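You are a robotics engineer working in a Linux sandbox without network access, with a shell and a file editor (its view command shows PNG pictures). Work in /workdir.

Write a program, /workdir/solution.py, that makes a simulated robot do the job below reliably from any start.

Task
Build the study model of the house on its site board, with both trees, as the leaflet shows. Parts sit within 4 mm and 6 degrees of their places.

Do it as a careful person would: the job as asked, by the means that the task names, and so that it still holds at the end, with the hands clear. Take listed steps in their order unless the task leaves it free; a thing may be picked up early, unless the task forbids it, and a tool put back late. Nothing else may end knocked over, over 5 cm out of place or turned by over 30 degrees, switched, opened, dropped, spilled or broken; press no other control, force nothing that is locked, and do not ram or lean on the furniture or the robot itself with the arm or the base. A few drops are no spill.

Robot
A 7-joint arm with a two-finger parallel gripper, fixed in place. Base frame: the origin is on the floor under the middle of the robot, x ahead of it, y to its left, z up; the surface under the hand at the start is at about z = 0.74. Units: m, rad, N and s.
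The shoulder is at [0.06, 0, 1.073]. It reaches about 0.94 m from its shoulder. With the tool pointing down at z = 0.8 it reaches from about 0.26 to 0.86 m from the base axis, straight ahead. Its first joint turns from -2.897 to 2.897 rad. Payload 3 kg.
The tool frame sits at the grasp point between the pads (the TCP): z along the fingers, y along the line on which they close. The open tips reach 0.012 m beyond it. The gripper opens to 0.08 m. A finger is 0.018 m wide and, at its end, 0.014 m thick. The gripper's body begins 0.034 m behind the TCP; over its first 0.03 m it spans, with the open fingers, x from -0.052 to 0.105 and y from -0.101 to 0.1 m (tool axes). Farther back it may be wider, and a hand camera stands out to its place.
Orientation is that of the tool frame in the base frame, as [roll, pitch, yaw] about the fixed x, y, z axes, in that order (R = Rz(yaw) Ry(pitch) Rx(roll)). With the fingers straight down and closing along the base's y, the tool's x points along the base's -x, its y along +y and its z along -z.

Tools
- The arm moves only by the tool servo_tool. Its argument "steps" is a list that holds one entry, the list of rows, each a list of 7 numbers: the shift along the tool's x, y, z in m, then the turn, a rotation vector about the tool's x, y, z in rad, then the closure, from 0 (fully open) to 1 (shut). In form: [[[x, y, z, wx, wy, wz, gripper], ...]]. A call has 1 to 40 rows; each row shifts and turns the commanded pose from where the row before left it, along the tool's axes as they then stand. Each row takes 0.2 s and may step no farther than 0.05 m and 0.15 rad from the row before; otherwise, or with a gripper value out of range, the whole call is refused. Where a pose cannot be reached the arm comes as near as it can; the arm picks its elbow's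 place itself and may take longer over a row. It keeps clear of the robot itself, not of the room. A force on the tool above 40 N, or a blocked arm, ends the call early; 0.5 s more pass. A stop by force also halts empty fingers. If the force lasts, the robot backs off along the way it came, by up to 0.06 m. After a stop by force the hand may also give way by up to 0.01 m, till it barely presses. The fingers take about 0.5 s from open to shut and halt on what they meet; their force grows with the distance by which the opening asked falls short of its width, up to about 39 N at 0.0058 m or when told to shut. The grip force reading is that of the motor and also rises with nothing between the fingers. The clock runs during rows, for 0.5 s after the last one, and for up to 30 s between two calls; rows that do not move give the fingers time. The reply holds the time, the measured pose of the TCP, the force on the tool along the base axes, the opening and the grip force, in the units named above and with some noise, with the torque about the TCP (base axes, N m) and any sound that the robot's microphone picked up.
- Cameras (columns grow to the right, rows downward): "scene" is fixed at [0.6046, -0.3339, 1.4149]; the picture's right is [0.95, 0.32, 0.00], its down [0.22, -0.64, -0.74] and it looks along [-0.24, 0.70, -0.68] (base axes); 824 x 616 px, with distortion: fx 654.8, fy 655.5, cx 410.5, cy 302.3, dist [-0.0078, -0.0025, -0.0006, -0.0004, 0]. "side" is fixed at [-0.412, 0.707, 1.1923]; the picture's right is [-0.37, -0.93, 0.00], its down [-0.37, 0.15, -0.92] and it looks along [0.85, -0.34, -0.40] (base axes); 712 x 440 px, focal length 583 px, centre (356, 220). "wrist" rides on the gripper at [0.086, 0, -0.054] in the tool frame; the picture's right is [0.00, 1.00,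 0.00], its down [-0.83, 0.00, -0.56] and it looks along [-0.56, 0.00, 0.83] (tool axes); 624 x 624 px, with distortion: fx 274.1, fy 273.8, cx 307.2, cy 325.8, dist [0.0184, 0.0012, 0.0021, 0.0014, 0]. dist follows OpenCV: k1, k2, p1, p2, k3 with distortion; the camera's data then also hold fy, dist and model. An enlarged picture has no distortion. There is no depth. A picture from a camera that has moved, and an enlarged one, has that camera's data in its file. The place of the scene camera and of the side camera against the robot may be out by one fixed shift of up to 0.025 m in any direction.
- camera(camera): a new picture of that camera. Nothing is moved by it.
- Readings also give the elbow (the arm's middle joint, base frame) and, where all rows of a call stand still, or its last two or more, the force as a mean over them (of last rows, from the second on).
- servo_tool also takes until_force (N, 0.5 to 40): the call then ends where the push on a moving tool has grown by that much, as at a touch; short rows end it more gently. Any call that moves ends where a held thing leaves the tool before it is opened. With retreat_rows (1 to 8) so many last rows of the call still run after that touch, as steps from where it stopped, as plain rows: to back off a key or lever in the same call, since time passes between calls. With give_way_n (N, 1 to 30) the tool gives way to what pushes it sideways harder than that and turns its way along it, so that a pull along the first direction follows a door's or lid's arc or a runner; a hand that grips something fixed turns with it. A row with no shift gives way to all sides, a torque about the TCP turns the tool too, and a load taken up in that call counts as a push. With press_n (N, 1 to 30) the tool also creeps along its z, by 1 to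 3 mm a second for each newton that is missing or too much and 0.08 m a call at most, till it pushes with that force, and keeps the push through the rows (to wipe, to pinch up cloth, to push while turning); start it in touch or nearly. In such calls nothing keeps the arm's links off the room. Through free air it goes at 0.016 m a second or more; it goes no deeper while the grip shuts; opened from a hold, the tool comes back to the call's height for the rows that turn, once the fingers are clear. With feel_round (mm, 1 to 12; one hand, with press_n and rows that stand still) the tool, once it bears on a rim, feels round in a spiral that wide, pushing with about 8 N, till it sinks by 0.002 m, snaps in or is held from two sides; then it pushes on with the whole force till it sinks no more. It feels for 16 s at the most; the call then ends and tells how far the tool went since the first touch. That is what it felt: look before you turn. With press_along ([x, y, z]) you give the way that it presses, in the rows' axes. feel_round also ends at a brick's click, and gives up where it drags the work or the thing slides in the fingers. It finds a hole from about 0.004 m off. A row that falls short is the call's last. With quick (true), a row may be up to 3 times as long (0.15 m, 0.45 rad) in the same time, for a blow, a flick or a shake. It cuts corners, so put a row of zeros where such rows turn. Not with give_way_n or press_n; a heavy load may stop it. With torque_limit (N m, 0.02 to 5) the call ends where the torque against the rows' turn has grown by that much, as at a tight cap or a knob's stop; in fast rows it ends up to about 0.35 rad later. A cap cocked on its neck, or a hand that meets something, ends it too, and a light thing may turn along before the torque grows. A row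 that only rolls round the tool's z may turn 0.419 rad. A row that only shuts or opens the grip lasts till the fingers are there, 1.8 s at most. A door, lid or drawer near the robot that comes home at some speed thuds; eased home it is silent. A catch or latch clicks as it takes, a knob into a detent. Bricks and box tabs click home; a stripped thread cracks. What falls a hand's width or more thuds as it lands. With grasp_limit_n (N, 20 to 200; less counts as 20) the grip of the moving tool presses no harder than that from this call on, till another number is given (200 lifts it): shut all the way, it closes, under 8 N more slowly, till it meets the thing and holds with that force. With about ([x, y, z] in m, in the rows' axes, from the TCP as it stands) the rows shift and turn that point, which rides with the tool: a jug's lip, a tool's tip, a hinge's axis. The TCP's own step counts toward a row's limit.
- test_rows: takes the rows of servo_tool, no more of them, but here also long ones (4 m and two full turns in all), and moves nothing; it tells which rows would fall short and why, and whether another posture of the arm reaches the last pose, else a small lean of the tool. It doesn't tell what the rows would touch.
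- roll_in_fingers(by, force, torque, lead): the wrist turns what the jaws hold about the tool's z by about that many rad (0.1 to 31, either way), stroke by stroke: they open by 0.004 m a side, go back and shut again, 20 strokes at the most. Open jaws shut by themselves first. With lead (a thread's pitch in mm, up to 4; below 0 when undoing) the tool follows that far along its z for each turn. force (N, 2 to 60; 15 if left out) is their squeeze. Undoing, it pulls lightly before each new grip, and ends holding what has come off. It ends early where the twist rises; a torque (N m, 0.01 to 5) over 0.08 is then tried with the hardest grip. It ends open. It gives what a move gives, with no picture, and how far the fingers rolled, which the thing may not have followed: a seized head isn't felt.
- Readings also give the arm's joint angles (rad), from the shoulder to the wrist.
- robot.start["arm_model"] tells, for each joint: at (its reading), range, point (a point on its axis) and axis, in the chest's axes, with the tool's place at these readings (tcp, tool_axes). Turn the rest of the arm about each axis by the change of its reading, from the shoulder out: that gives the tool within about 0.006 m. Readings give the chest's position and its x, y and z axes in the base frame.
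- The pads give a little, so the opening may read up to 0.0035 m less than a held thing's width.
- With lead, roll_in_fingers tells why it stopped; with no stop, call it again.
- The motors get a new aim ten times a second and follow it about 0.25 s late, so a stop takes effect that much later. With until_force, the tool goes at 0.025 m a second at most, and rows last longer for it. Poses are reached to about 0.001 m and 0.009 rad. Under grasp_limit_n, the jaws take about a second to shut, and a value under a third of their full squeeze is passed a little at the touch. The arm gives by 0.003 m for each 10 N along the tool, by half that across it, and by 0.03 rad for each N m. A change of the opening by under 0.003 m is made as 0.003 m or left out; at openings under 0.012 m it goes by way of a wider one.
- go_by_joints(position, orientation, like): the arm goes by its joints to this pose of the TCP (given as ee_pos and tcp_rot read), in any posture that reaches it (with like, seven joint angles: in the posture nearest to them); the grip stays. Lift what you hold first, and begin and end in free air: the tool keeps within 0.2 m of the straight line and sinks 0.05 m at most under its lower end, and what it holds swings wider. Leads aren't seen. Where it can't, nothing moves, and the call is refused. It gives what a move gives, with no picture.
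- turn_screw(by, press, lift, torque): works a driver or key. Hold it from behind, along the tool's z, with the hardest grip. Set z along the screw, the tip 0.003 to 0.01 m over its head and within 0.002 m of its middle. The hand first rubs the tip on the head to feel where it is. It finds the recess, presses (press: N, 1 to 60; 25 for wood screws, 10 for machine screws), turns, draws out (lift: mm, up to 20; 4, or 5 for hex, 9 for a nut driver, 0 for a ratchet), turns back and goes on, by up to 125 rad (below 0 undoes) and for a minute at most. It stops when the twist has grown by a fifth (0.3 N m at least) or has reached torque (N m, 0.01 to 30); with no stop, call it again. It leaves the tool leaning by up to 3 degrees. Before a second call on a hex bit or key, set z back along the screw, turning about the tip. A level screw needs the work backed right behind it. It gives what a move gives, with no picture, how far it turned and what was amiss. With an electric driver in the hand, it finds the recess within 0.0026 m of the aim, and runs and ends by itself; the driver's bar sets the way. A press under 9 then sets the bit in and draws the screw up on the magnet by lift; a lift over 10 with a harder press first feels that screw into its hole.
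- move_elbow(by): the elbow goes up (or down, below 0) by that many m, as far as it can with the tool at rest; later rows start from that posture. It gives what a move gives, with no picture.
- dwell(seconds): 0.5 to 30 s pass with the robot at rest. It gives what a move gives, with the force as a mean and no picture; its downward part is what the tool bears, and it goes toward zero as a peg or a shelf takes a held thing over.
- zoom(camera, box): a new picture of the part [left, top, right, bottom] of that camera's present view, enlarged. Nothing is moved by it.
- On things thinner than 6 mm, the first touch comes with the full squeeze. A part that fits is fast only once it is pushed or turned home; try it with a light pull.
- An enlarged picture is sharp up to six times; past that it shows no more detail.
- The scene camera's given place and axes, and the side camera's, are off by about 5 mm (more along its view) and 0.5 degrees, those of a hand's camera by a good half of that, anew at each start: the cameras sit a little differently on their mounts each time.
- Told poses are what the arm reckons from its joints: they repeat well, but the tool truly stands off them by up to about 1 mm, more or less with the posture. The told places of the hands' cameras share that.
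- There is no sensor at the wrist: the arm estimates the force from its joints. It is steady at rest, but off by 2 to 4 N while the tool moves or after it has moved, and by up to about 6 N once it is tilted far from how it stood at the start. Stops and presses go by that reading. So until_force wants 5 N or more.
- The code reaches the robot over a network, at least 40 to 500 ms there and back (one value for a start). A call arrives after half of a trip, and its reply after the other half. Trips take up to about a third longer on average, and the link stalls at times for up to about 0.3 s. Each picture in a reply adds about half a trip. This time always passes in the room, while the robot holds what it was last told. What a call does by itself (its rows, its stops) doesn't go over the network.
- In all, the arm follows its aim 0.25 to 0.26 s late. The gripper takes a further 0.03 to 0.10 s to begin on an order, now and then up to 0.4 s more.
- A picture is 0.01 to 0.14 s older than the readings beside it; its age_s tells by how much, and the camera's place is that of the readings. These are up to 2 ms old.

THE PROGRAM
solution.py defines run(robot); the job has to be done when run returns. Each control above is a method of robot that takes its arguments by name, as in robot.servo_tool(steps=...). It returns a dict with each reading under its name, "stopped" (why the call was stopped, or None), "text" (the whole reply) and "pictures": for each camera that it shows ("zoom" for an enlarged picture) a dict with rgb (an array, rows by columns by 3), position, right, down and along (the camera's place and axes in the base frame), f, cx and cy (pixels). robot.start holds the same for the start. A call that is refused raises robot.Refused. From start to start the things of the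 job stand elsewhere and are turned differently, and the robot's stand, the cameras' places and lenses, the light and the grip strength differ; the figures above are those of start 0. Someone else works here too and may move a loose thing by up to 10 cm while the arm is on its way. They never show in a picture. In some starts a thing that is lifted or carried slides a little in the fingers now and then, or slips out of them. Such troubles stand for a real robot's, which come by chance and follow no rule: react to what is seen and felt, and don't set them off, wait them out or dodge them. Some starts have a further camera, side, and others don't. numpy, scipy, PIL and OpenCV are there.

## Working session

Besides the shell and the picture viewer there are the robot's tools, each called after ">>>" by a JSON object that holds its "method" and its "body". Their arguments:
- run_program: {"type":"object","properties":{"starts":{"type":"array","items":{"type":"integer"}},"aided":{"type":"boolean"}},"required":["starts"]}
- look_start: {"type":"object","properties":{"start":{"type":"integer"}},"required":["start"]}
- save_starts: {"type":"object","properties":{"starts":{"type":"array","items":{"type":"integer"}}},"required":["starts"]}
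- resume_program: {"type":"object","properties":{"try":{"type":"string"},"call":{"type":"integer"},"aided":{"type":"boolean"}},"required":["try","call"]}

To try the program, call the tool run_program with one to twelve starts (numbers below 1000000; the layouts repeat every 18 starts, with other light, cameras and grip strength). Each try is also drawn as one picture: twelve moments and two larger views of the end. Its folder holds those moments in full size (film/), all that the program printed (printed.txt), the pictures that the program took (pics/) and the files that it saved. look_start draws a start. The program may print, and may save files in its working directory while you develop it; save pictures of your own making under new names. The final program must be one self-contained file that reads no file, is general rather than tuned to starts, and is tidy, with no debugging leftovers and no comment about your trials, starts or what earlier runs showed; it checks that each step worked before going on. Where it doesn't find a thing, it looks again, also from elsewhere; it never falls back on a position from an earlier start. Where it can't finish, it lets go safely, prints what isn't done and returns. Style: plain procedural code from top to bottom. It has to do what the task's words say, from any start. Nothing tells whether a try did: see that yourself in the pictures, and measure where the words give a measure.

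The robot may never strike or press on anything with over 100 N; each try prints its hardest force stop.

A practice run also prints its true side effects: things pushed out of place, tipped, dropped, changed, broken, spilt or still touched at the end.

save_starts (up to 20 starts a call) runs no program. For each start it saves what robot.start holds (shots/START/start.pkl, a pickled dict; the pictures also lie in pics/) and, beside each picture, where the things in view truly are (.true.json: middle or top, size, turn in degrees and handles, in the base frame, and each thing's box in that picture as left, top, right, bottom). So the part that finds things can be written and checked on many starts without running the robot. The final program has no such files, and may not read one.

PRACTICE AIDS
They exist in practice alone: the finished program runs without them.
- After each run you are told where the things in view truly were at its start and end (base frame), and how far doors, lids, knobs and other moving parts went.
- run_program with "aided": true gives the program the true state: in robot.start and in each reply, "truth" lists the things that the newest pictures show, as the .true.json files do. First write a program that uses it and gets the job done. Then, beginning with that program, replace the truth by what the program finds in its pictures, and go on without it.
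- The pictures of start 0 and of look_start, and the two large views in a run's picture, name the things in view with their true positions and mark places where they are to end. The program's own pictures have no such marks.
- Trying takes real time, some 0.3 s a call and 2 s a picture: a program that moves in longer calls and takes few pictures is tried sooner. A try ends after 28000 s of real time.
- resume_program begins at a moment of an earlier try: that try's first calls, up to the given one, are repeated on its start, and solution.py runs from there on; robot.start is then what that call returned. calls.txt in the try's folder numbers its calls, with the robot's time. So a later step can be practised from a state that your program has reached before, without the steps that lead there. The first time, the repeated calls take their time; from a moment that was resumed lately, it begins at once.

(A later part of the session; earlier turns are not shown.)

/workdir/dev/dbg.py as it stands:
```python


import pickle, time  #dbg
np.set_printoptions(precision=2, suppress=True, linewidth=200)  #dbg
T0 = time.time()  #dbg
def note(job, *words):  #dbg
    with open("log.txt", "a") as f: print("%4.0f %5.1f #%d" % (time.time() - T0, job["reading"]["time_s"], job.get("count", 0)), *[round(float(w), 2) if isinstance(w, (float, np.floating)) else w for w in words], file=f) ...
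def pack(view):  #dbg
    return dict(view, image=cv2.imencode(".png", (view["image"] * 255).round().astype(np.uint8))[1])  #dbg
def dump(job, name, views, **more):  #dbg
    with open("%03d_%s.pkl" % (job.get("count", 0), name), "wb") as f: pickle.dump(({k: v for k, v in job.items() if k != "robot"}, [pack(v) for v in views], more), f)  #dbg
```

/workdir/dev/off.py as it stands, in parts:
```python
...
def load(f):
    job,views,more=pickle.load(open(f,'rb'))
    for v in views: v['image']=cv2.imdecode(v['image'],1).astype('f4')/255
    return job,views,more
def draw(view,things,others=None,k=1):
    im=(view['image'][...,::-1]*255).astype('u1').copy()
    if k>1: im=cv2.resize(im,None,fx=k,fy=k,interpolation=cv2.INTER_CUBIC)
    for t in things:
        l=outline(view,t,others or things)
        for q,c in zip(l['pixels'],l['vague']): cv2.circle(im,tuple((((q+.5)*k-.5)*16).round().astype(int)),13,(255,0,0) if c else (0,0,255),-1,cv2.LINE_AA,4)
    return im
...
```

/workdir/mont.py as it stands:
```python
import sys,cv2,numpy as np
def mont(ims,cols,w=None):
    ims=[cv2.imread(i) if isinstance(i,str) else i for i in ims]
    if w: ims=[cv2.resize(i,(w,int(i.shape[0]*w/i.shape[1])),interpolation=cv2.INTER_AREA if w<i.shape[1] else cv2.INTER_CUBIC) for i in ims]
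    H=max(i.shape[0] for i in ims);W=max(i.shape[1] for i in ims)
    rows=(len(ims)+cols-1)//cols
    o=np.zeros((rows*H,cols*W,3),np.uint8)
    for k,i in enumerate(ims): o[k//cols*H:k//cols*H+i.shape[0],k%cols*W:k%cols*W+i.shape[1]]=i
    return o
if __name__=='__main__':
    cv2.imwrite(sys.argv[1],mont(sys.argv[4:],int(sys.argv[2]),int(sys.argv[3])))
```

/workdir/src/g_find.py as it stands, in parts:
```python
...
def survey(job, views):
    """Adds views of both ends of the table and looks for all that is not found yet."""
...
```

>>> {"method": "run_program", "body": {"starts": [0,1,3,4,7,8,10,13,15,17]}}

```text
start 0: the program ran to its end; ended at 48 s after 31 calls; force stops 0; side effects: none; picture: runs/013_start0/film.png
truly, at the start (base frame, m): site board middle [0.411, 0.438, 0.749], turned 139.0 degrees; window wall middle [0.241, 0.721, 0.778], turned -54.0 degrees; red wall middle [0.159, 0.715, 0.778], turned -54.0 degrees; blue wall middle [0.151, 0.606, 0.778], turned -54.0 degrees; model column middle [0.559, 0.31, 0.782], turned -47.0 degrees; model column middle [0.593, 0.274, 0.782], turned -47.0 degrees; model column middle [0.599, 0.348, 0.782], turned -47.0 degrees; model column middle [0.633, 0.312, 0.782], turned -47.0 degrees; model staircase middle [0.455, 0.181, 0.778], turned 23.0 degrees; long floor slab middle [0.584, 0.115, 0.746], turned 140.0 degrees; terrace slab middle [0.111, 0.489, 0.746], turned 142.0 degrees; notched wall middle [0.208, 0.646, 0.772], turned -54.0 degrees; notched wall middle [0.102, 0.674, 0.772], turned -54.0 degrees; roof beam middle [0.297, 0.222, 0.748], turned -50.0 degrees; roof beam middle [0.292, 0.325, 0.748], turned 112.0 degrees; roof slab middle [0.533, 0.042, 0.757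], turned -45.0 degrees
truly, at the end (base frame, m): site board middle [0.411, 0.438, 0.749], turned 139.0 degrees; window wall middle [0.241, 0.721, 0.778], turned -54.0 degrees; red wall middle [0.159, 0.715, 0.778], turned -54.0 degrees; blue wall middle [0.151, 0.606, 0.778], turned -54.0 degrees; model column middle [0.559, 0.31, 0.782], turned -47.0 degrees; model column middle [0.593, 0.274, 0.782], turned -47.0 degrees; model column middle [0.599, 0.348, 0.782], turned -47.0 degrees; model column middle [0.633, 0.312, 0.782], turned -47.0 degrees; model staircase middle [0.455, 0.181, 0.778], turned 23.0 degrees; long floor slab middle [0.584, 0.115, 0.746], turned 140.0 degrees; terrace slab middle [0.111, 0.489, 0.746], turned 142.0 degrees; notched wall middle [0.208, 0.646, 0.772], turned -54.0 degrees; notched wall middle [0.102, 0.674, 0.772], turned -54.0 degrees; roof beam middle [0.297, 0.222, 0.748], turned -50.0 degrees; roof beam middle [0.292, 0.325, 0.748], turned 112.0 degrees; roof slab middle [0.533, 0.042, 0.757], turned -45.0 degrees
['wall rack'] 193

start 1: the program ran to its end; ended at 53 s after 31 calls; force stops 0; side effects: none; picture: runs/013_start1/film.png
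truly, at the start (base frame, m): site board middle [0.374, 0.468, 0.749], turned -59.0 degrees; window wall middle [0.249, 0.737, 0.778], turned -71.0 degrees; red wall middle [0.169, 0.753, 0.778], turned -71.0 degrees; blue wall middle [0.131, 0.651, 0.778], turned -71.0 degrees; model column middle [0.555, 0.29, 0.782], turned -50.0 degrees; model column middle [0.587, 0.251, 0.782], turned -50.0 degrees; model column middle [0.597, 0.325, 0.782], turned -50.0 degrees; model column middle [0.629, 0.287, 0.782], turned -50.0 degrees; model staircase middle [0.667, 0.082, 0.778], turned 29.0 degrees; long floor slab middle [0.548, 0.166, 0.746], turned -47.0 degrees; terrace slab middle [0.002, 0.615, 0.746], turned -22.0 degrees; notched wall middle [0.197, 0.674, 0.772], turned -71.0 degrees; notched wall middle [0.103, 0.73, 0.772], turned -71.0 degrees; roof beam middle [0.213, 0.354, 0.748], turned -43.0 degrees; roof beam middle [0.397, 0.213, 0.748], turned -140.0 degrees; roof slab middle [0.474, 0.122, 0.757], turned -38.0 degrees
truly, at the end (base frame, m): site board middle [0.374, 0.468, 0.749], turned -59.0 degrees; window wall middle [0.249, 0.737, 0.778], turned -71.0 degrees; red wall middle [0.169, 0.753, 0.778], turned -71.0 degrees; blue wall middle [0.131, 0.651, 0.778], turned -71.0 degrees; model column middle [0.555, 0.29, 0.782], turned -50.0 degrees; model column middle [0.587, 0.251, 0.782], turned -50.0 degrees; model column middle [0.597, 0.325, 0.782], turned -50.0 degrees; model column middle [0.629, 0.287, 0.782], turned -50.0 degrees; model staircase middle [0.667, 0.082, 0.778], turned 29.0 degrees; long floor slab middle [0.548, 0.166, 0.746], turned -47.0 degrees; terrace slab middle [0.002, 0.615, 0.746], turned -22.0 degrees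; notched wall middle [0.197, 0.674, 0.772], turned -71.0 degrees; notched wall middle [0.103, 0.73, 0.772], turned -71.0 degrees; roof beam middle [0.213, 0.354, 0.748], turned -43.0 degrees; roof beam middle [0.397, 0.213, 0.748], turned -140.0 degrees; roof slab middle [0.474, 0.122, 0.757], turned -38.0 degrees
['blue wall', 'red wall', 'beam', 'beam', 'roof'] 209

start 3: the program ran to its end; ended at 42 s after 31 calls; force stops 0; side effects: none; picture: runs/013_start3/film.png
truly, at the start (base frame, m): site board middle [0.451, 0.48, 0.749], turned -56.0 degrees; window wall middle [0.335, 0.736, 0.778], turned -60.0 degrees; red wall middle [0.253, 0.738, 0.778], turned -60.0 degrees; blue wall middle [0.234, 0.63, 0.778], turned -60.0 degrees; model column middle [0.603, 0.299, 0.782], turned -39.0 degrees; model column middle [0.642, 0.268, 0.782], turned -39.0 degrees; model column middle [0.637, 0.342, 0.782], turned -39.0 degrees; model column middle [0.676, 0.311, 0.782], turned -39.0 degrees; model staircase middle [0.726, 0.222, 0.778], turned 46.0 degrees; long floor slab middle [0.59, 0.207, 0.746], turned -49.0 degrees; terrace slab middle [0.157, 0.539, 0.746], turned 60.0 degrees; notched wall middle [0.295, 0.665, 0.772], turned -60.0 degrees; notched wall middle [0.193, 0.703, 0.772], turned -60.0 degrees; roof beam middle [0.277, 0.361, 0.748], turned 113.0 degrees; roof beam middle [0.397, 0.33, 0.748], turned -49.0 degrees; roof slab middle [0.557, 0.112, 0.757], turned -53.0 degrees
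truly, at the end (base frame, m): site board middle [0.451, 0.48, 0.749], turned -56.0 degrees; window wall middle [0.335, 0.736, 0.778], turned -60.0 degrees; red wall middle [0.253, 0.738, 0.778], turned -60.0 degrees; blue wall middle [0.234, 0.63, 0.778], turned -60.0 degrees; model column middle [0.603, 0.299, 0.782], turned -39.0 degrees; model column middle [0.642, 0.268, 0.782], turned -39.0 degrees; model column middle [0.637, 0.342, 0.782], turned -39.0 degrees; model column middle [0.676, 0.311, 0.782], turned -39.0 degrees; model staircase middle [0.726, 0.222, 0.778], turned 46.0 degrees; long floor slab middle [0.59, 0.207, 0.746], turned -49.0 degrees; terrace slab middle [0.157, 0.539, 0.746], turned 60.0 degrees; notched wall middle [0.295, 0.665, 0.772], turned -60.0 degrees; notched wall middle [0.193, 0.703, 0.772], turned -60.0 degrees; roof beam middle [0.277, 0.361, 0.748], turned 113.0 degrees; roof beam middle [0.397, 0.33, 0.748], turned -49.0 degrees; roof slab middle [0.557, 0.112, 0.757], turned -53.0 degrees
['column', 'staircase', 'notched wall'] 208

start 4: the program ran to its end; ended at 40 s after 31 calls; force stops 0; side effects: none; picture: runs/013_start4/film.png
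truly, at the start (base frame, m): site board middle [0.259, 0.496, 0.749], turned -44.0 degrees; window wall middle [0.074, 0.839, 0.778], turned -22.0 degrees; red wall middle [0.01, 0.79, 0.778], turned -22.0 degrees; blue wall middle [0.062, 0.694, 0.778], turned -22.0 degrees; model column middle [0.403, 0.361, 0.782], turned -45.0 degrees; model column middle [0.438, 0.325, 0.782], turned -45.0 degrees; model column middle [0.442, 0.4, 0.782], turned -45.0 degrees; model column middle [0.477, 0.364, 0.782], turned -45.0 degrees; model staircase middle [0.655, 0.485, 0.778], turned -86.0 degrees; long floor slab middle [0.506, 0.202, 0.746], turned -46.0 degrees; terrace slab middle [-0.129, 0.666, 0.746], turned -89.0 degrees; notched wall middle [0.088, 0.759, 0.772], turned -22.0 degrees; notched wall middle [-0.016, 0.725, 0.772], turned -22.0 degrees; roof beam middle [-0.007, 0.553, 0.748], turned 136.0 degrees; roof beam middle [0.252, 0.3, 0.748], turned 133.0 degrees; roof slab middle [0.381, 0.163, 0.757], turned 128.0 degrees
truly, at the end (base frame, m): site board middle [0.259, 0.496, 0.749], turned -44.0 degrees; window wall middle [0.074, 0.839, 0.778], turned -22.0 degrees; red wall middle [0.01, 0.79, 0.778], turned -22.0 degrees; blue wall middle [0.062, 0.694, 0.778], turned -22.0 degrees; model column middle [0.403, 0.361, 0.782], turned -45.0 degrees; model column middle [0.438, 0.325, 0.782], turned -45.0 degrees; model column middle [0.442, 0.4, 0.782], turned -45.0 degrees; model column middle [0.477, 0.364, 0.782], turned -45.0 degrees; model staircase middle [0.655, 0.485, 0.778], turned -86.0 degrees; long floor slab middle [0.506, 0.202, 0.746], turned -46.0 degrees; terrace slab middle [-0.129, 0.666, 0.746], turned -89.0 degrees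; notched wall middle [0.088, 0.759, 0.772], turned -22.0 degrees; notched wall middle [-0.016, 0.725, 0.772], turned -22.0 degrees; roof beam middle [-0.007, 0.553, 0.748], turned 136.0 degrees; roof beam middle [0.252, 0.3, 0.748], turned 133.0 degrees; roof slab middle [0.381, 0.163, 0.757], turned 128.0 degrees
['wall rack', 'roof'] 190

start 7: the program ran to its end; ended at 48 s after 31 calls; force stops 0; side effects: none; picture: runs/013_start7/film.png
truly, at the start (base frame, m): site board middle [0.489, 0.3, 0.749], turned 30.0 degrees; window wall middle [0.357, 0.542, 0.778], turned -63.0 degrees; red wall middle [0.276, 0.548, 0.778], turned -63.0 degrees; blue wall middle [0.252, 0.441, 0.778], turned -63.0 degrees; model column middle [0.649, 0.174, 0.782], turned -47.0 degrees; model column middle [0.683, 0.137, 0.782], turned -47.0 degrees; model column middle [0.689, 0.211, 0.782], turned -47.0 degrees; model column middle [0.723, 0.175, 0.782], turned -47.0 degrees; model staircase middle [0.907, 0.191, 0.778], turned 124.0 degrees; long floor slab middle [0.611, 0.081, 0.746], turned -61.0 degrees; terrace slab middle [0.119, 0.409, 0.746], turned -50.0 degrees; notched wall middle [0.314, 0.473, 0.772], turned -63.0 degrees; notched wall middle [0.214, 0.516, 0.772], turned -63.0 degrees; roof beam middle [0.207, 0.332, 0.748], turned 168.0 degrees; roof beam middle [0.385, 0.094, 0.748], turned -41.0 degrees; roof slab middle [0.543, -0.031, 0.757], turned -47.0 degrees
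truly, at the end (base frame, m): site board middle [0.489, 0.3, 0.749], turned 30.0 degrees; window wall middle [0.357, 0.542, 0.778], turned -63.0 degrees; red wall middle [0.276, 0.548, 0.778], turned -63.0 degrees; blue wall middle [0.252, 0.441, 0.778], turned -63.0 degrees; model column middle [0.649, 0.174, 0.782], turned -47.0 degrees; model column middle [0.683, 0.137, 0.782], turned -47.0 degrees; model column middle [0.689, 0.211, 0.782], turned -47.0 degrees; model column middle [0.723, 0.175, 0.782], turned -47.0 degrees; model staircase middle [0.907, 0.191, 0.778], turned 124.0 degrees; long floor slab middle [0.611, 0.081, 0.746], turned -61.0 degrees; terrace slab middle [0.119, 0.409, 0.746], turned -50.0 degrees; notched wall middle [0.314, 0.473, 0.772], turned -63.0 degrees; notched wall middle [0.214, 0.516, 0.772], turned -63.0 degrees; roof beam middle [0.207, 0.332, 0.748], turned 168.0 degrees; roof beam middle [0.385, 0.094, 0.748], turned -41.0 degrees; roof slab middle [0.543, -0.031, 0.757], turned -47.0 degrees
[] 192

start 8: the program ran to its end; ended at 36 s after 31 calls; force stops 0; side effects: none; picture: runs/013_start8/film.png
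truly, at the start (base frame, m): site board middle [0.385, 0.493, 0.749], turned -136.0 degrees; window wall middle [0.268, 0.727, 0.778], turned -44.0 degrees; red wall middle [0.19, 0.705, 0.778], turned -44.0 degrees; blue wall middle [0.202, 0.596, 0.778], turned -44.0 degrees; model column middle [0.557, 0.275, 0.782], turned -38.0 degrees; model column middle [0.597, 0.245, 0.782], turned -38.0 degrees; model column middle [0.591, 0.319, 0.782], turned -38.0 degrees; model column middle [0.63, 0.288, 0.782], turned -38.0 degrees; model staircase middle [0.435, 0.312, 0.778], turned -124.0 degrees; long floor slab middle [0.534, 0.179, 0.746], turned -42.0 degrees; terrace slab middle [0.127, 0.552, 0.746], turned 40.0 degrees; notched wall middle [0.251, 0.647, 0.772], turned -44.0 degrees; notched wall middle [0.142, 0.654, 0.772], turned -44.0 degrees; roof beam middle [0.3, 0.226, 0.748], turned -58.0 degrees; roof beam middle [0.321, 0.294, 0.748], turned -30.0 degrees; roof slab middle [0.549, 0.049, 0.757], turned -41.0 degrees
truly, at the end (base frame, m): site board middle [0.385, 0.493, 0.749], turned -136.0 degrees; window wall middle [0.268, 0.727, 0.778], turned -44.0 degrees; red wall middle [0.19, 0.705, 0.778], turned -44.0 degrees; blue wall middle [0.202, 0.596, 0.778], turned -44.0 degrees; model column middle [0.557, 0.275, 0.782], turned -38.0 degrees; model column middle [0.597, 0.245, 0.782], turned -38.0 degrees; model column middle [0.591, 0.319, 0.782], turned -38.0 degrees; model column middle [0.63, 0.288, 0.782], turned -38.0 degrees; model staircase middle [0.435, 0.312, 0.778], turned -124.0 degrees; long floor slab middle [0.534, 0.179, 0.746], turned -42.0 degrees; terrace slab middle [0.127, 0.552, 0.746], turned 40.0 degrees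; notched wall middle [0.251, 0.647, 0.772], turned -44.0 degrees; notched wall middle [0.142, 0.654, 0.772], turned -44.0 degrees; roof beam middle [0.3, 0.226, 0.748], turned -58.0 degrees; roof beam middle [0.321, 0.294, 0.748], turned -30.0 degrees; roof slab middle [0.549, 0.049, 0.757], turned -41.0 degrees
[] 180

start 10: the program ran to its end; ended at 36 s after 31 calls; force stops 0; side effects: none; picture: runs/013_start10/film.png
truly, at the start (base frame, m): site board middle [0.452, 0.407, 0.749], turned 55.0 degrees; window wall middle [0.38, 0.66, 0.778], turned -52.0 degrees; red wall middle [0.299, 0.649, 0.778], turned -52.0 degrees; blue wall middle [0.296, 0.54, 0.778], turned -52.0 degrees; model column middle [0.576, 0.287, 0.782], turned -61.0 degrees; model column middle [0.6, 0.243, 0.782], turned -61.0 degrees; model column middle [0.624, 0.314, 0.782], turned -61.0 degrees; model column middle [0.648, 0.27, 0.782], turned -61.0 degrees; model staircase middle [0.846, 0.124, 0.778], turned 24.0 degrees; long floor slab middle [0.707, 0.027, 0.746], turned -136.0 degrees; terrace slab middle [0.064, 0.533, 0.746], turned 94.0 degrees; notched wall middle [0.351, 0.583, 0.772], turned -52.0 degrees; notched wall middle [0.244, 0.606, 0.772], turned -52.0 degrees; roof beam middle [0.254, 0.323, 0.748], turned -26.0 degrees; roof beam middle [0.405, 0.153, 0.748], turned -42.0 degrees; roof slab middle [0.562, 0.148, 0.757], turned 120.0 degrees
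truly, at the end (base frame, m): site board middle [0.452, 0.407, 0.749], turned 55.0 degrees; window wall middle [0.38, 0.66, 0.778], turned -52.0 degrees; red wall middle [0.299, 0.649, 0.778], turned -52.0 degrees; blue wall middle [0.296, 0.54, 0.778], turned -52.0 degrees; model column middle [0.576, 0.287, 0.782], turned -61.0 degrees; model column middle [0.6, 0.243, 0.782], turned -61.0 degrees; model column middle [0.624, 0.314, 0.782], turned -61.0 degrees; model column middle [0.648, 0.27, 0.782], turned -61.0 degrees; model staircase middle [0.846, 0.124, 0.778], turned 24.0 degrees; long floor slab middle [0.707, 0.027, 0.746], turned -136.0 degrees; terrace slab middle [0.064, 0.533, 0.746], turned 94.0 degrees; notched wall middle [0.351, 0.583, 0.772], turned -52.0 degrees; notched wall middle [0.244, 0.606, 0.772], turned -52.0 degrees; roof beam middle [0.254, 0.323, 0.748], turned -26.0 degrees; roof beam middle [0.405, 0.153, 0.748], turned -42.0 degrees; roof slab middle [0.562, 0.148, 0.757], turned 120.0 degrees
[] 175

start 13: the program ran to its end; ended at 36 s after 31 calls; force stops 0; side effects: none; picture: runs/013_start13/film.png
truly, at the start (base frame, m): site board middle [0.383, 0.428, 0.749], turned 135.0 degrees; window wall middle [0.262, 0.697, 0.778], turned -42.0 degrees; red wall middle [0.183, 0.673, 0.778], turned -42.0 degrees; blue wall middle [0.199, 0.565, 0.778], turned -42.0 degrees; model column middle [0.537, 0.236, 0.782], turned -45.0 degrees; model column middle [0.572, 0.201, 0.782], turned -45.0 degrees; model column middle [0.576, 0.275, 0.782], turned -45.0 degrees; model column middle [0.611, 0.24, 0.782], turned -45.0 degrees; model staircase middle [0.652, 0.135, 0.778], turned -147.0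 degrees; long floor slab middle [0.532, 0.088, 0.746], turned 128.0 degrees; terrace slab middle [0.06, 0.419, 0.746], turned -125.0 degrees; notched wall middle [0.246, 0.617, 0.772], turned -42.0 degrees; notched wall middle [0.137, 0.621, 0.772], turned -42.0 degrees; roof beam middle [0.226, 0.286, 0.748], turned -2.0 degrees; roof beam middle [0.389, 0.19, 0.748], turned -81.0 degrees; roof slab middle [0.479, 0.02, 0.757], turned -47.0 degrees
truly, at the end (base frame, m): site board middle [0.383, 0.428, 0.749], turned 135.0 degrees; window wall middle [0.262, 0.697, 0.778], turned -42.0 degrees; red wall middle [0.183, 0.673, 0.778], turned -42.0 degrees; blue wall middle [0.199, 0.565, 0.778], turned -42.0 degrees; model column middle [0.537, 0.236, 0.782], turned -45.0 degrees; model column middle [0.572, 0.201, 0.782], turned -45.0 degrees; model column middle [0.576, 0.275, 0.782], turned -45.0 degrees; model column middle [0.611, 0.24, 0.782], turned -45.0 degrees; model staircase middle [0.652, 0.135, 0.778], turned -147.0 degrees; long floor slab middle [0.532, 0.088, 0.746], turned 128.0 degrees; terrace slab middle [0.06, 0.419, 0.746], turned -125.0 degrees; notched wall middle [0.246, 0.617, 0.772], turned -42.0 degrees; notched wall middle [0.137, 0.621, 0.772], turned -42.0 degrees; roof beam middle [0.226, 0.286, 0.748], turned -2.0 degrees; roof beam middle [0.389, 0.19, 0.748], turned -81.0 degrees; roof slab middle [0.479, 0.02, 0.757], turned -47.0 degrees
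[] 183

start 15: the program ran to its end; ended at 40 s after 31 calls; force stops 0; side effects: none; picture: runs/013_start15/film.png
truly, at the start (base frame, m): site board middle [0.254, 0.545, 0.749], turned -38.0 degrees; window wall middle [0.161, 0.83, 0.778], turned -45.0 degrees; red wall middle [0.082, 0.809, 0.778], turned -45.0 degrees; blue wall middle [0.092, 0.701, 0.778], turned -45.0 degrees; model column middle [0.408, 0.38, 0.782], turned -47.0 degrees; model column middle [0.442, 0.344, 0.782], turned -47.0 degrees; model column middle [0.448, 0.418, 0.782], turned -47.0 degrees; model column middle [0.483, 0.381, 0.782], turned -47.0 degrees; model staircase middle [0.565, 0.218, 0.778], turned 123.0 degrees; long floor slab middle [0.434, 0.24, 0.746], turned -50.0 degrees; terrace slab middle [-0.094, 0.708, 0.746], turned -110.0 degrees; notched wall middle [0.142, 0.75, 0.772], turned -45.0 degrees; notched wall middle [0.033, 0.76, 0.772], turned -45.0 degrees; roof beam middle [0.118, 0.434, 0.748], turned -44.0 degrees; roof beam middle [0.253, 0.28, 0.748], turned 99.0 degrees; roof slab middle [0.375, 0.128, 0.757], turned -25.0 degrees
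truly, at the end (base frame, m): site board middle [0.254, 0.545, 0.749], turned -38.0 degrees; window wall middle [0.161, 0.83, 0.778], turned -45.0 degrees; red wall middle [0.082, 0.809, 0.778], turned -45.0 degrees; blue wall middle [0.092, 0.701, 0.778], turned -45.0 degrees; model column middle [0.408, 0.38, 0.782], turned -47.0 degrees; model column middle [0.442, 0.344, 0.782], turned -47.0 degrees; model column middle [0.448, 0.418, 0.782], turned -47.0 degrees; model column middle [0.483, 0.381, 0.782], turned -47.0 degrees; model staircase middle [0.565, 0.218, 0.778], turned 123.0 degrees; long floor slab middle [0.434, 0.24, 0.746], turned -50.0 degrees; terrace slab middle [-0.094, 0.708, 0.746], turned -110.0 degrees; notched wall middle [0.142, 0.75, 0.772], turned -45.0 degrees; notched wall middle [0.033, 0.76, 0.772], turned -45.0 degrees; roof beam middle [0.118, 0.434, 0.748], turned -44.0 degrees; roof beam middle [0.253, 0.28, 0.748], turned 99.0 degrees; roof slab middle [0.375, 0.128, 0.757], turned -25.0 degrees
[] 202

start 17: the program ran to its end; ended at 37 s after 31 calls; force stops 0; side effects: none; picture: runs/013_start17/film.png
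truly, at the start (base frame, m): site board middle [0.532, -0.097, 0.749], turned -88.0 degrees; window wall middle [0.603, 0.189, 0.778], turned -97.0 degrees; red wall middle [0.539, 0.24, 0.778], turned -97.0 degrees; blue wall middle [0.459, 0.165, 0.778], turned -97.0 degrees; model column middle [0.488, -0.329, 0.782], turned -89.0 degrees; model column middle [0.489, -0.379, 0.782], turned -89.0 degrees; model column middle [0.543, -0.329, 0.782], turned -89.0 degrees; model column middle [0.544, -0.379, 0.782], turned -89.0 degrees; model staircase middle [0.58, -0.492, 0.778], turned -78.0 degrees; long floor slab middle [0.398, -0.398, 0.746], turned -87.0 degrees; terrace slab middle [0.344, 0.272, 0.746], turned -8.0 degrees; notched wall middle [0.529, 0.156, 0.772], turned -97.0 degrees; notched wall middle [0.469, 0.248, 0.772], turned -97.0 degrees; roof beam middle [0.379, -0.062, 0.748], turned -67.0 degrees; roof beam middle [0.3, -0.05, 0.748], turned -80.0 degrees; roof slab middle [0.314, -0.428, 0.757], turned -90.0 degrees
truly, at the end (base frame, m): site board middle [0.532, -0.097, 0.749], turned -88.0 degrees; window wall middle [0.603, 0.189, 0.778], turned -97.0 degrees; red wall middle [0.539, 0.24, 0.778], turned -97.0 degrees; blue wall middle [0.459, 0.165, 0.778], turned -97.0 degrees; model column middle [0.488, -0.329, 0.782], turned -89.0 degrees; model column middle [0.489, -0.379, 0.782], turned -89.0 degrees; model column middle [0.543, -0.329, 0.782], turned -89.0 degrees; model column middle [0.544, -0.379, 0.782], turned -89.0 degrees; model staircase middle [0.58, -0.492, 0.778], turned -78.0 degrees; long floor slab middle [0.398, -0.398, 0.746], turned -87.0 degrees; terrace slab middle [0.344, 0.272, 0.746], turned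 -8.0 degrees; notched wall middle [0.529, 0.156, 0.772], turned -97.0 degrees; notched wall middle [0.469, 0.248, 0.772], turned -97.0 degrees; roof beam middle [0.379, -0.062, 0.748], turned -67.0 degrees; roof beam middle [0.3, -0.05, 0.748], turned -80.0 degrees; roof slab middle [0.314, -0.428, 0.757], turned -90.0 degrees
[] 167
```

```bash
cd /workdir; for d in runs/013*; do echo $d; grep -E "mount|scene|side|leaflet|short|STOP" $d/log.txt | sed 's/np.float64//; s/\(\.[0-9][0-9]\)[0-9]*/\1/g' | cut -c12-150; done
```

```text
runs/013_start0
#11 mount [ 0.71  0.05 -3.16  0.58 -3.78  1.23] table 739.73 ((0.99), 0.72)
#12 scene [ -5.73 -17.01 -12.06  -9.59   0.64   0.7 ] ((0.99), 0.72)
#13 side [ -7.61  -9.31 -10.39   2.14  -0.18  -0.25] ((0.99), 0.72)
#17 fit leaflet [0.41, 0.4, 0.39] [0.18 0.58 0.37] [ 760.78 1018.29  741.73]
runs/013_start1
#11 mount [-0.8   0.07 -1.25 -0.37  2.38 -0.6 ] table 739.72 ((0.65), 0.72)
#12 scene [  9.46   2.39 -11.8    2.93  -4.89   0.09] ((0.65), 0.72)
#13 side [ 0.83 10.51  6.02  5.39 -1.49 11.94] ((0.62), 0.72)
#17 fit leaflet [0.53, 0.52, 0.49] [0.76 0.3  0.69] [786.8  -25.48 741.72]
runs/013_start10
#11 mount [-1.82 -0.74 -2.34  0.49  0.48  1.27] table 740.45 ((0.97), 0.72)
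#12 scene [ -2.47 -16.99   5.12  -1.33  -4.61  -5.02] ((0.98), 0.72)
#13 side [ 11.07   1.82   2.84   7.05 -13.22   6.18] ((0.75), 0.72)
#17 fit leaflet [0.46, 0.44, 0.44] [0.45 0.52 0.57] [837.28 893.09 742.45]
runs/013_start13
#11 mount [ 0.54 -1.92  4.71  3.43  9.41 -2.75] table 740.47 ((0.84), 0.72)
#12 scene [  6.39  -1.16 -17.69   2.44   6.24  -0.66] ((0.78), 0.72)
#13 side [ 10.66 -25.39 -78.52 -15.41  -0.67   0.09] ((0.77), 0.72)
#17 fit leaflet [0.46, 0.41, 0.4] [0.65 0.75 0.59] [591.86 465.76 742.47]
runs/013_start15
#11 mount [ 0.8   0.7  -2.72 -3.06  4.74  2.42] table 739.1 ((0.99), 0.72)
#12 scene [  5.1   -7.81 -10.02   1.22   1.86   9.78] ((0.99), 0.72)
#13 side [  3.03 -11.82  -5.88   0.05   4.76   4.15] ((0.99), 0.72)
#17 fit leaflet [0.48, 0.45, 0.45] [0.53 0.65 0.4 ] [411.96 702.63 741.1 ]
runs/013_start17
#11 mount [ 0.28 -0.24 -2.72 -7.56 -0.48 -1.48] table 739.99 ((0.99), 0.72)
#12 scene [ -8.7  -11.52  -5.36  -6.51  -4.53   3.03] ((0.99), 0.72)
#13 side [ 9.72  5.29 25.08  3.51 -4.28  5.76] ((0.75), 0.72)
#17 fit leaflet [0.54, 0.51, 0.47] [0.35 0.58 0.44] [ 255.22 -794.21  741.99]
runs/013_start3
#11 mount [ 1.56 -2.98 -0.9   0.15 -0.42 -3.2 ] table 740.3 ((0.99), 0.72)
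#12 scene [ -5.43  -5.87 -14.17  -1.85   1.71   9.44] ((0.99), 0.72)
#13 side [-2.92 -7.16 -2.94  1.21 -0.27  1.78] ((0.99), 0.72)
#17 fit leaflet [0.51, 0.41, 0.41] [0.79 0.53 0.48] [611.2  591.01 742.3 ]
runs/013_start4
#11 mount [-1.45 -1.1   1.13  0.7   2.57  1.33] table 740.17 ((0.99), 0.72)
#12 scene [ -4.17 -12.44 -14.17  -2.57  -4.04   1.4 ] ((0.99), 0.72)
#13 side [ 13.97   8.   -26.06  10.96  -4.24  -4.18] ((0.61), 0.72)
#17 fit leaflet [0.42, 0.42, 0.41] [0.54 0.69 0.5 ] [442.75 640.42 742.17]
runs/013_start7
#11 mount [ 0.88 -1.87  1.96  1.   -0.39  2.7 ] table 739.86 ((0.99), 0.72)
#12 scene [ -6.9  -10.62  -8.09  -5.35  -6.34  -1.52] ((0.99), 0.72)
#13 side [12.13 -8.65 -6.32 -5.27  1.05  1.76] ((0.99), 0.72)
#17 fit leaflet [0.4, 0.37, 0.37] [0.64 0.49 0.57] [571.15 503.94 741.86]
runs/013_start8
#11 mount [ 2.47 -2.52  9.25  2.48 -0.57 -1.85] table 741.1 ((0.85), 0.72)
#12 scene [-5.9  -7.67 -1.01  2.59  4.89 -0.26] ((0.83), 0.72)
#13 side [  2.38 -10.74 -10.59  -3.28  -0.91   0.62] ((0.79), 0.72)
#17 fit leaflet [0.48, 0.46, 0.46] [0.59 0.57 0.59] [1075.52  552.7   743.1 ]
```

```bash
cd /workdir && cat > t8.py <<'EOF'
exec(open('dev/off.py').read())
job,V,_=load(glob.glob(f'runs/01[23]_start{sys.argv[1]}/*survey.pkl')[0])
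cv2.imwrite('/tmp/a.png',mont([draw(v,[job['board']]) for v in V],4,480))
EOF
python3 t8.py 1; head -1 runs/013_start{1,8,13}/log.txt
```

```text
==> runs/013_start1/log.txt <==
   8   6.5 #3 fit site board [0.51, 0.56, 0.4, 0.39, 0.38] [0.58 0.59 0.55 0.61 0.54 0.51] [204.51 725.21 740.  ]

==> runs/013_start8/log.txt <==
   8   4.8 #3 fit site board [0.58, 0.4, 0.63, 0.51, 0.46] [0.56 0.63 0.66 0.71 0.65 0.66] [383.31 492.37 740.  ]

==> runs/013_start13/log.txt <==
   7   4.8 #3 fit site board [0.56, 0.39, 0.56, 0.52, 0.47] [0.7  0.65 0.65 0.71 0.64 0.65] [385.46 428.91 740.  ]
```

View /tmp/a.png

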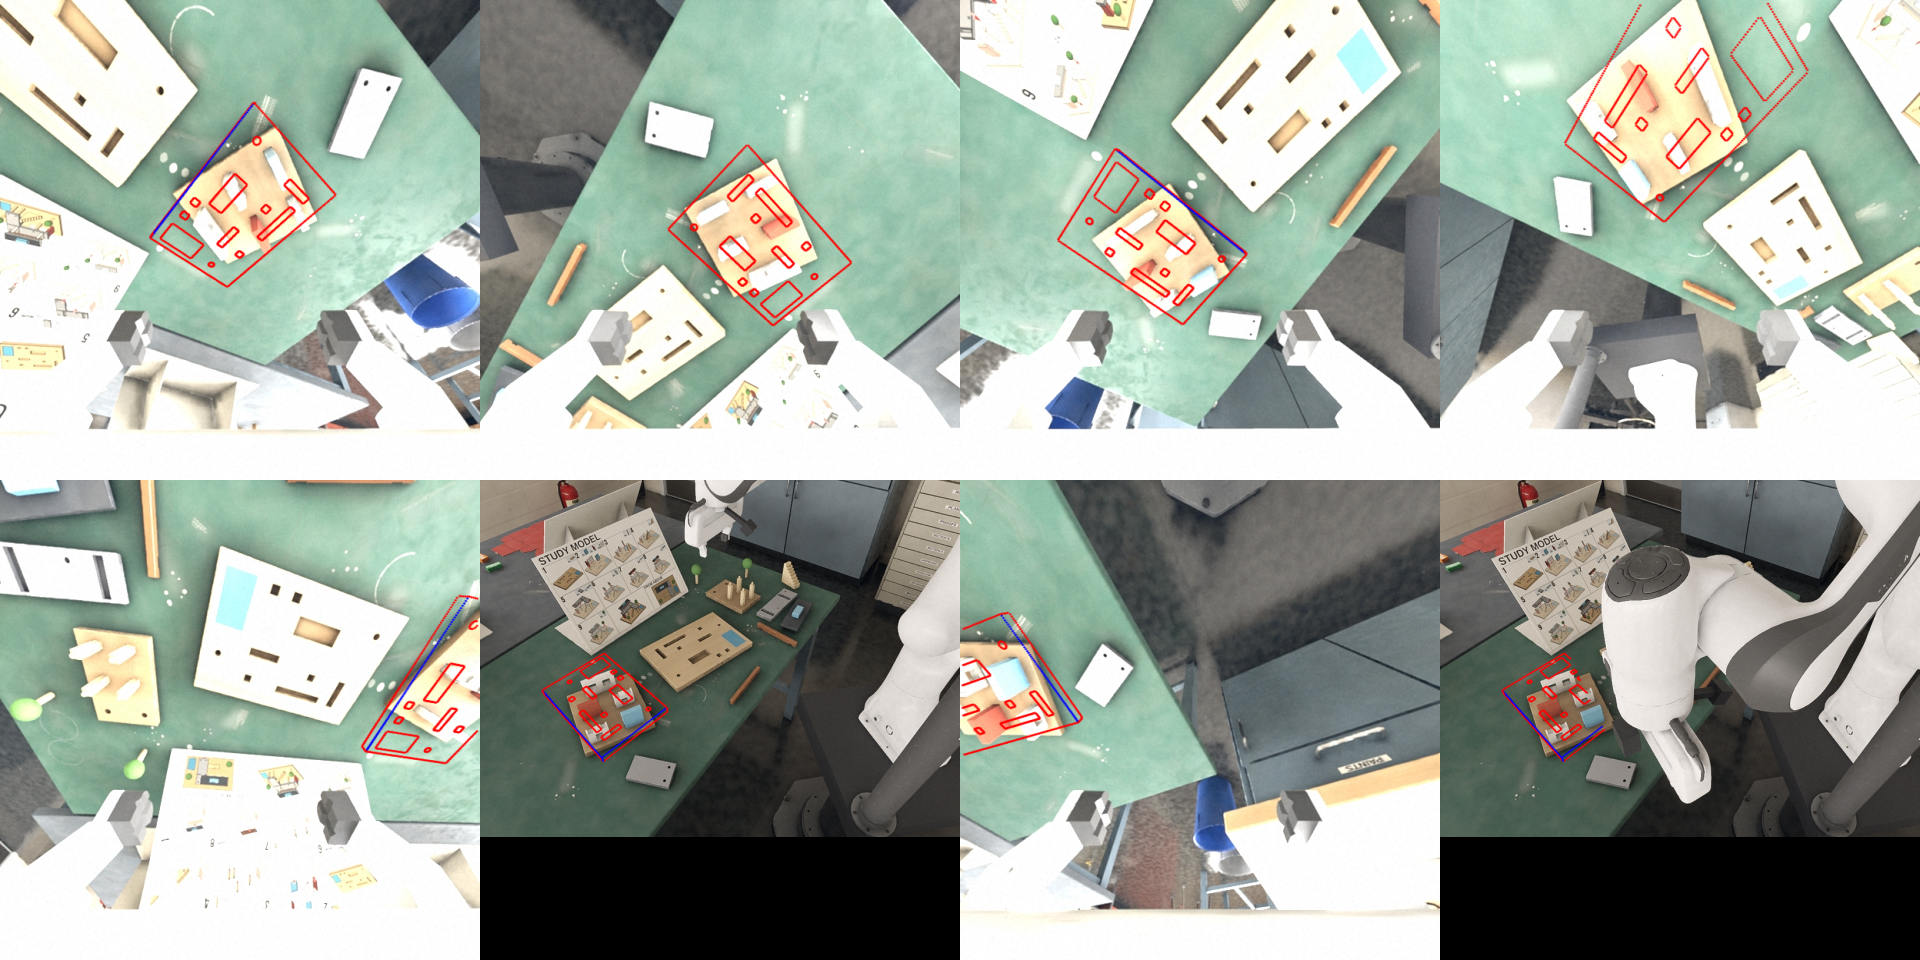

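```bash
cd /workdir && ls runs/013_start1/pics/*.png | xargs -n1 basename | tr '\n' ' '; python3 mont.py /tmp/a.png 9 220 $(for i in $(seq 0 17); do echo shots/$i/pics/000_wrist.png; done) $(ls runs/013_start1/pics/*.png | head -18)
```

```text
000_scene.png 000_side.png 000_wrist.png 001_zoom.png 002_zoom.png 006_zoom.png 010_zoom.png 011_zoom.png 015_zoom.png 016_zoom.png 020_zoom.png 021_zoom.png 025_zoom.png 026_zoom.png 027_zoom.png 028_zoom.png 032_zoom.png 033_zoom.png 037_zoom.png 038_zoom.png 
```

View /tmp/a.png

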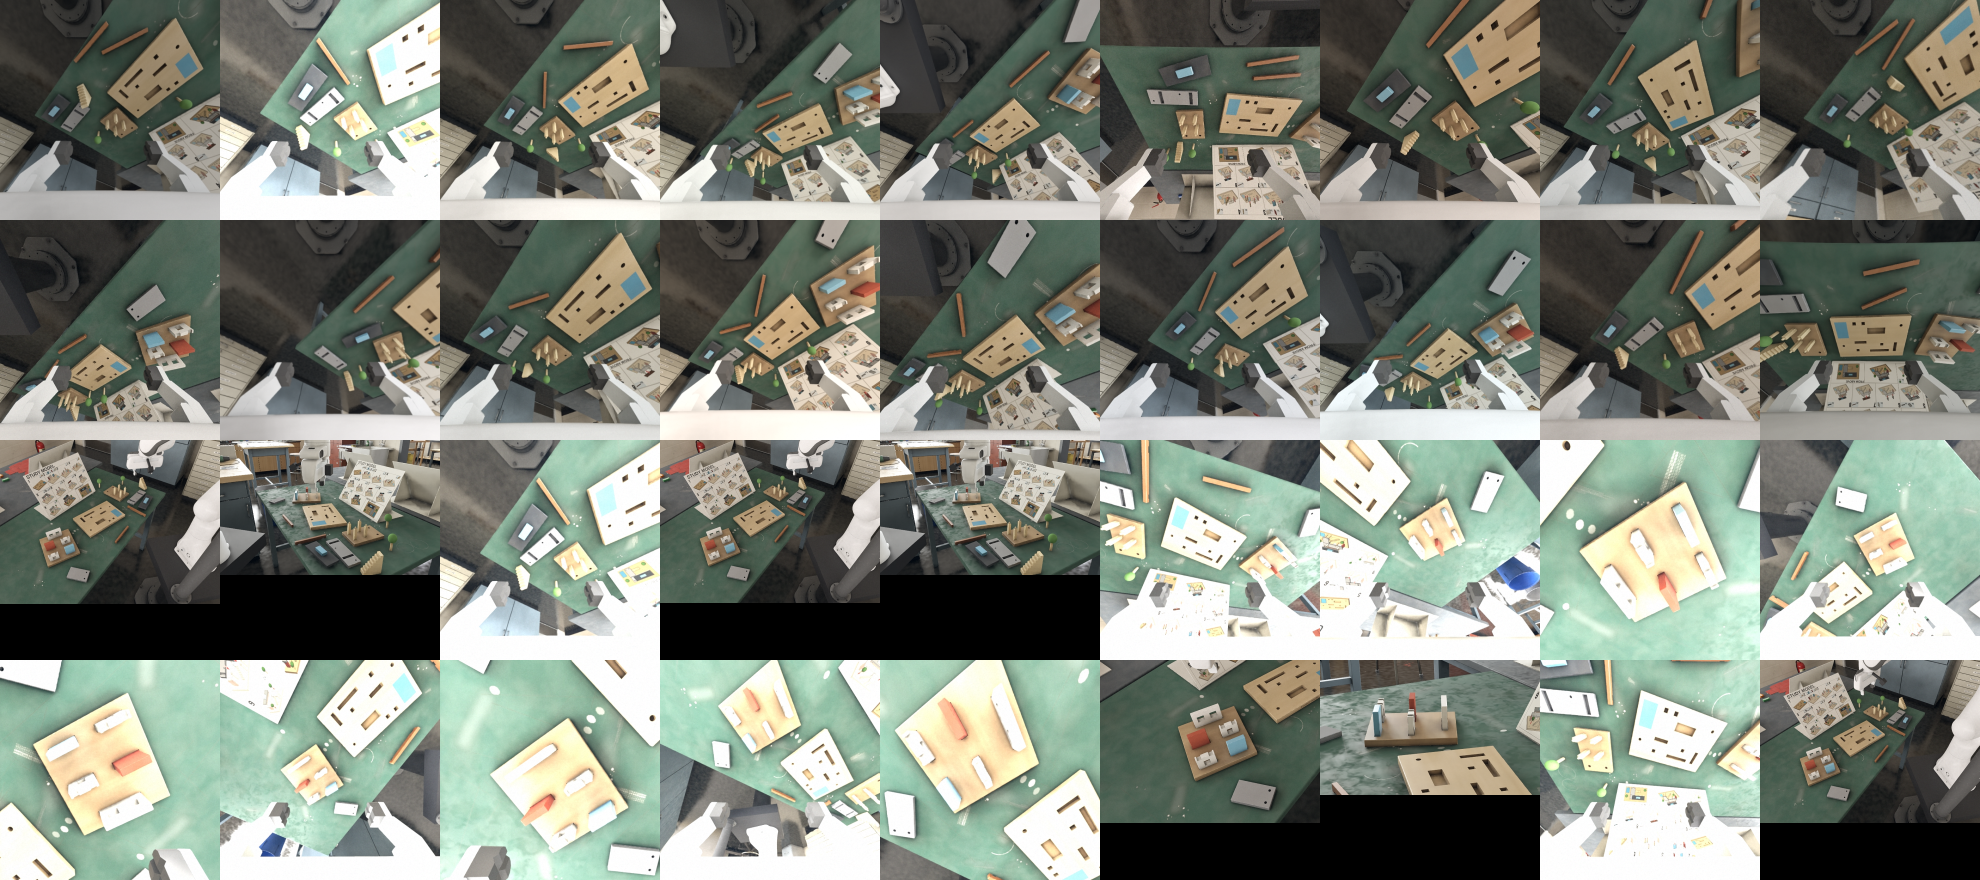

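>>> {"method": "save_starts", "body": {"starts": [18,19,20,21,22,23,24,25,26,27,28,29,30,31,32,33,34,35,37,55]}}

```text
shots/18: start.pkl, pics/000_scene.true.json, pics/000_wrist.true.json, pics/000_side.true.json
shots/19: start.pkl, pics/000_scene.true.json, pics/000_wrist.true.json, pics/000_side.true.json
shots/20: start.pkl, pics/000_scene.true.json, pics/000_wrist.true.json, pics/000_side.true.json
shots/21: start.pkl, pics/000_scene.true.json, pics/000_wrist.true.json, pics/000_side.true.json
shots/22: start.pkl, pics/000_scene.true.json, pics/000_wrist.true.json, pics/000_side.true.json
shots/23: start.pkl, pics/000_scene.true.json, pics/000_wrist.true.json, pics/000_side.true.json
shots/24: start.pkl, pics/000_scene.true.json, pics/000_wrist.true.json, pics/000_side.true.json
shots/25: start.pkl, pics/000_scene.true.json, pics/000_wrist.true.json, pics/000_side.true.json
shots/26: start.pkl, pics/000_scene.true.json, pics/000_wrist.true.json, pics/000_side.true.json
shots/27: start.pkl, pics/000_scene.true.json, pics/000_wrist.true.json, pics/000_side.true.json
shots/28: start.pkl, pics/000_scene.true.json, pics/000_wrist.true.json, pics/000_side.true.json
shots/29: start.pkl, pics/000_scene.true.json, pics/000_wrist.true.json, pics/000_side.true.json
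shots/30: start.pkl, pics/000_scene.true.json, pics/000_wrist.true.json, pics/000_side.true.json
shots/31: start.pkl, pics/000_scene.true.json, pics/000_wrist.true.json, pics/000_side.true.json
shots/32: start.pkl, pics/000_scene.true.json, pics/000_wrist.true.json, pics/000_side.true.json
shots/33: start.pkl, pics/000_scene.true.json, pics/000_wrist.true.json, pics/000_side.true.json
shots/34: start.pkl, pics/000_scene.true.json, pics/000_wrist.true.json, pics/000_side.true.json
shots/35: start.pkl, pics/000_scene.true.json, pics/000_wrist.true.json, pics/000_side.true.json
shots/37: start.pkl, pics/000_scene.true.json, pics/000_wrist.true.json, pics/000_side.true.json
shots/55: start.pkl, pics/000_scene.true.json, pics/000_wrist.true.json, pics/000_side.true.json
```

```bash
cd /workdir && python3 mont.py /tmp/a.png 10 198 $(for c in wrist scene; do for i in $(seq 18 35) 37 55; do echo shots/$i/pics/000_$c.png; done; done); for i in $(seq 18 35) 37 55; do ls shots/$i/pics/000_side.png >/dev/null; done
```

```text
(no output)
```

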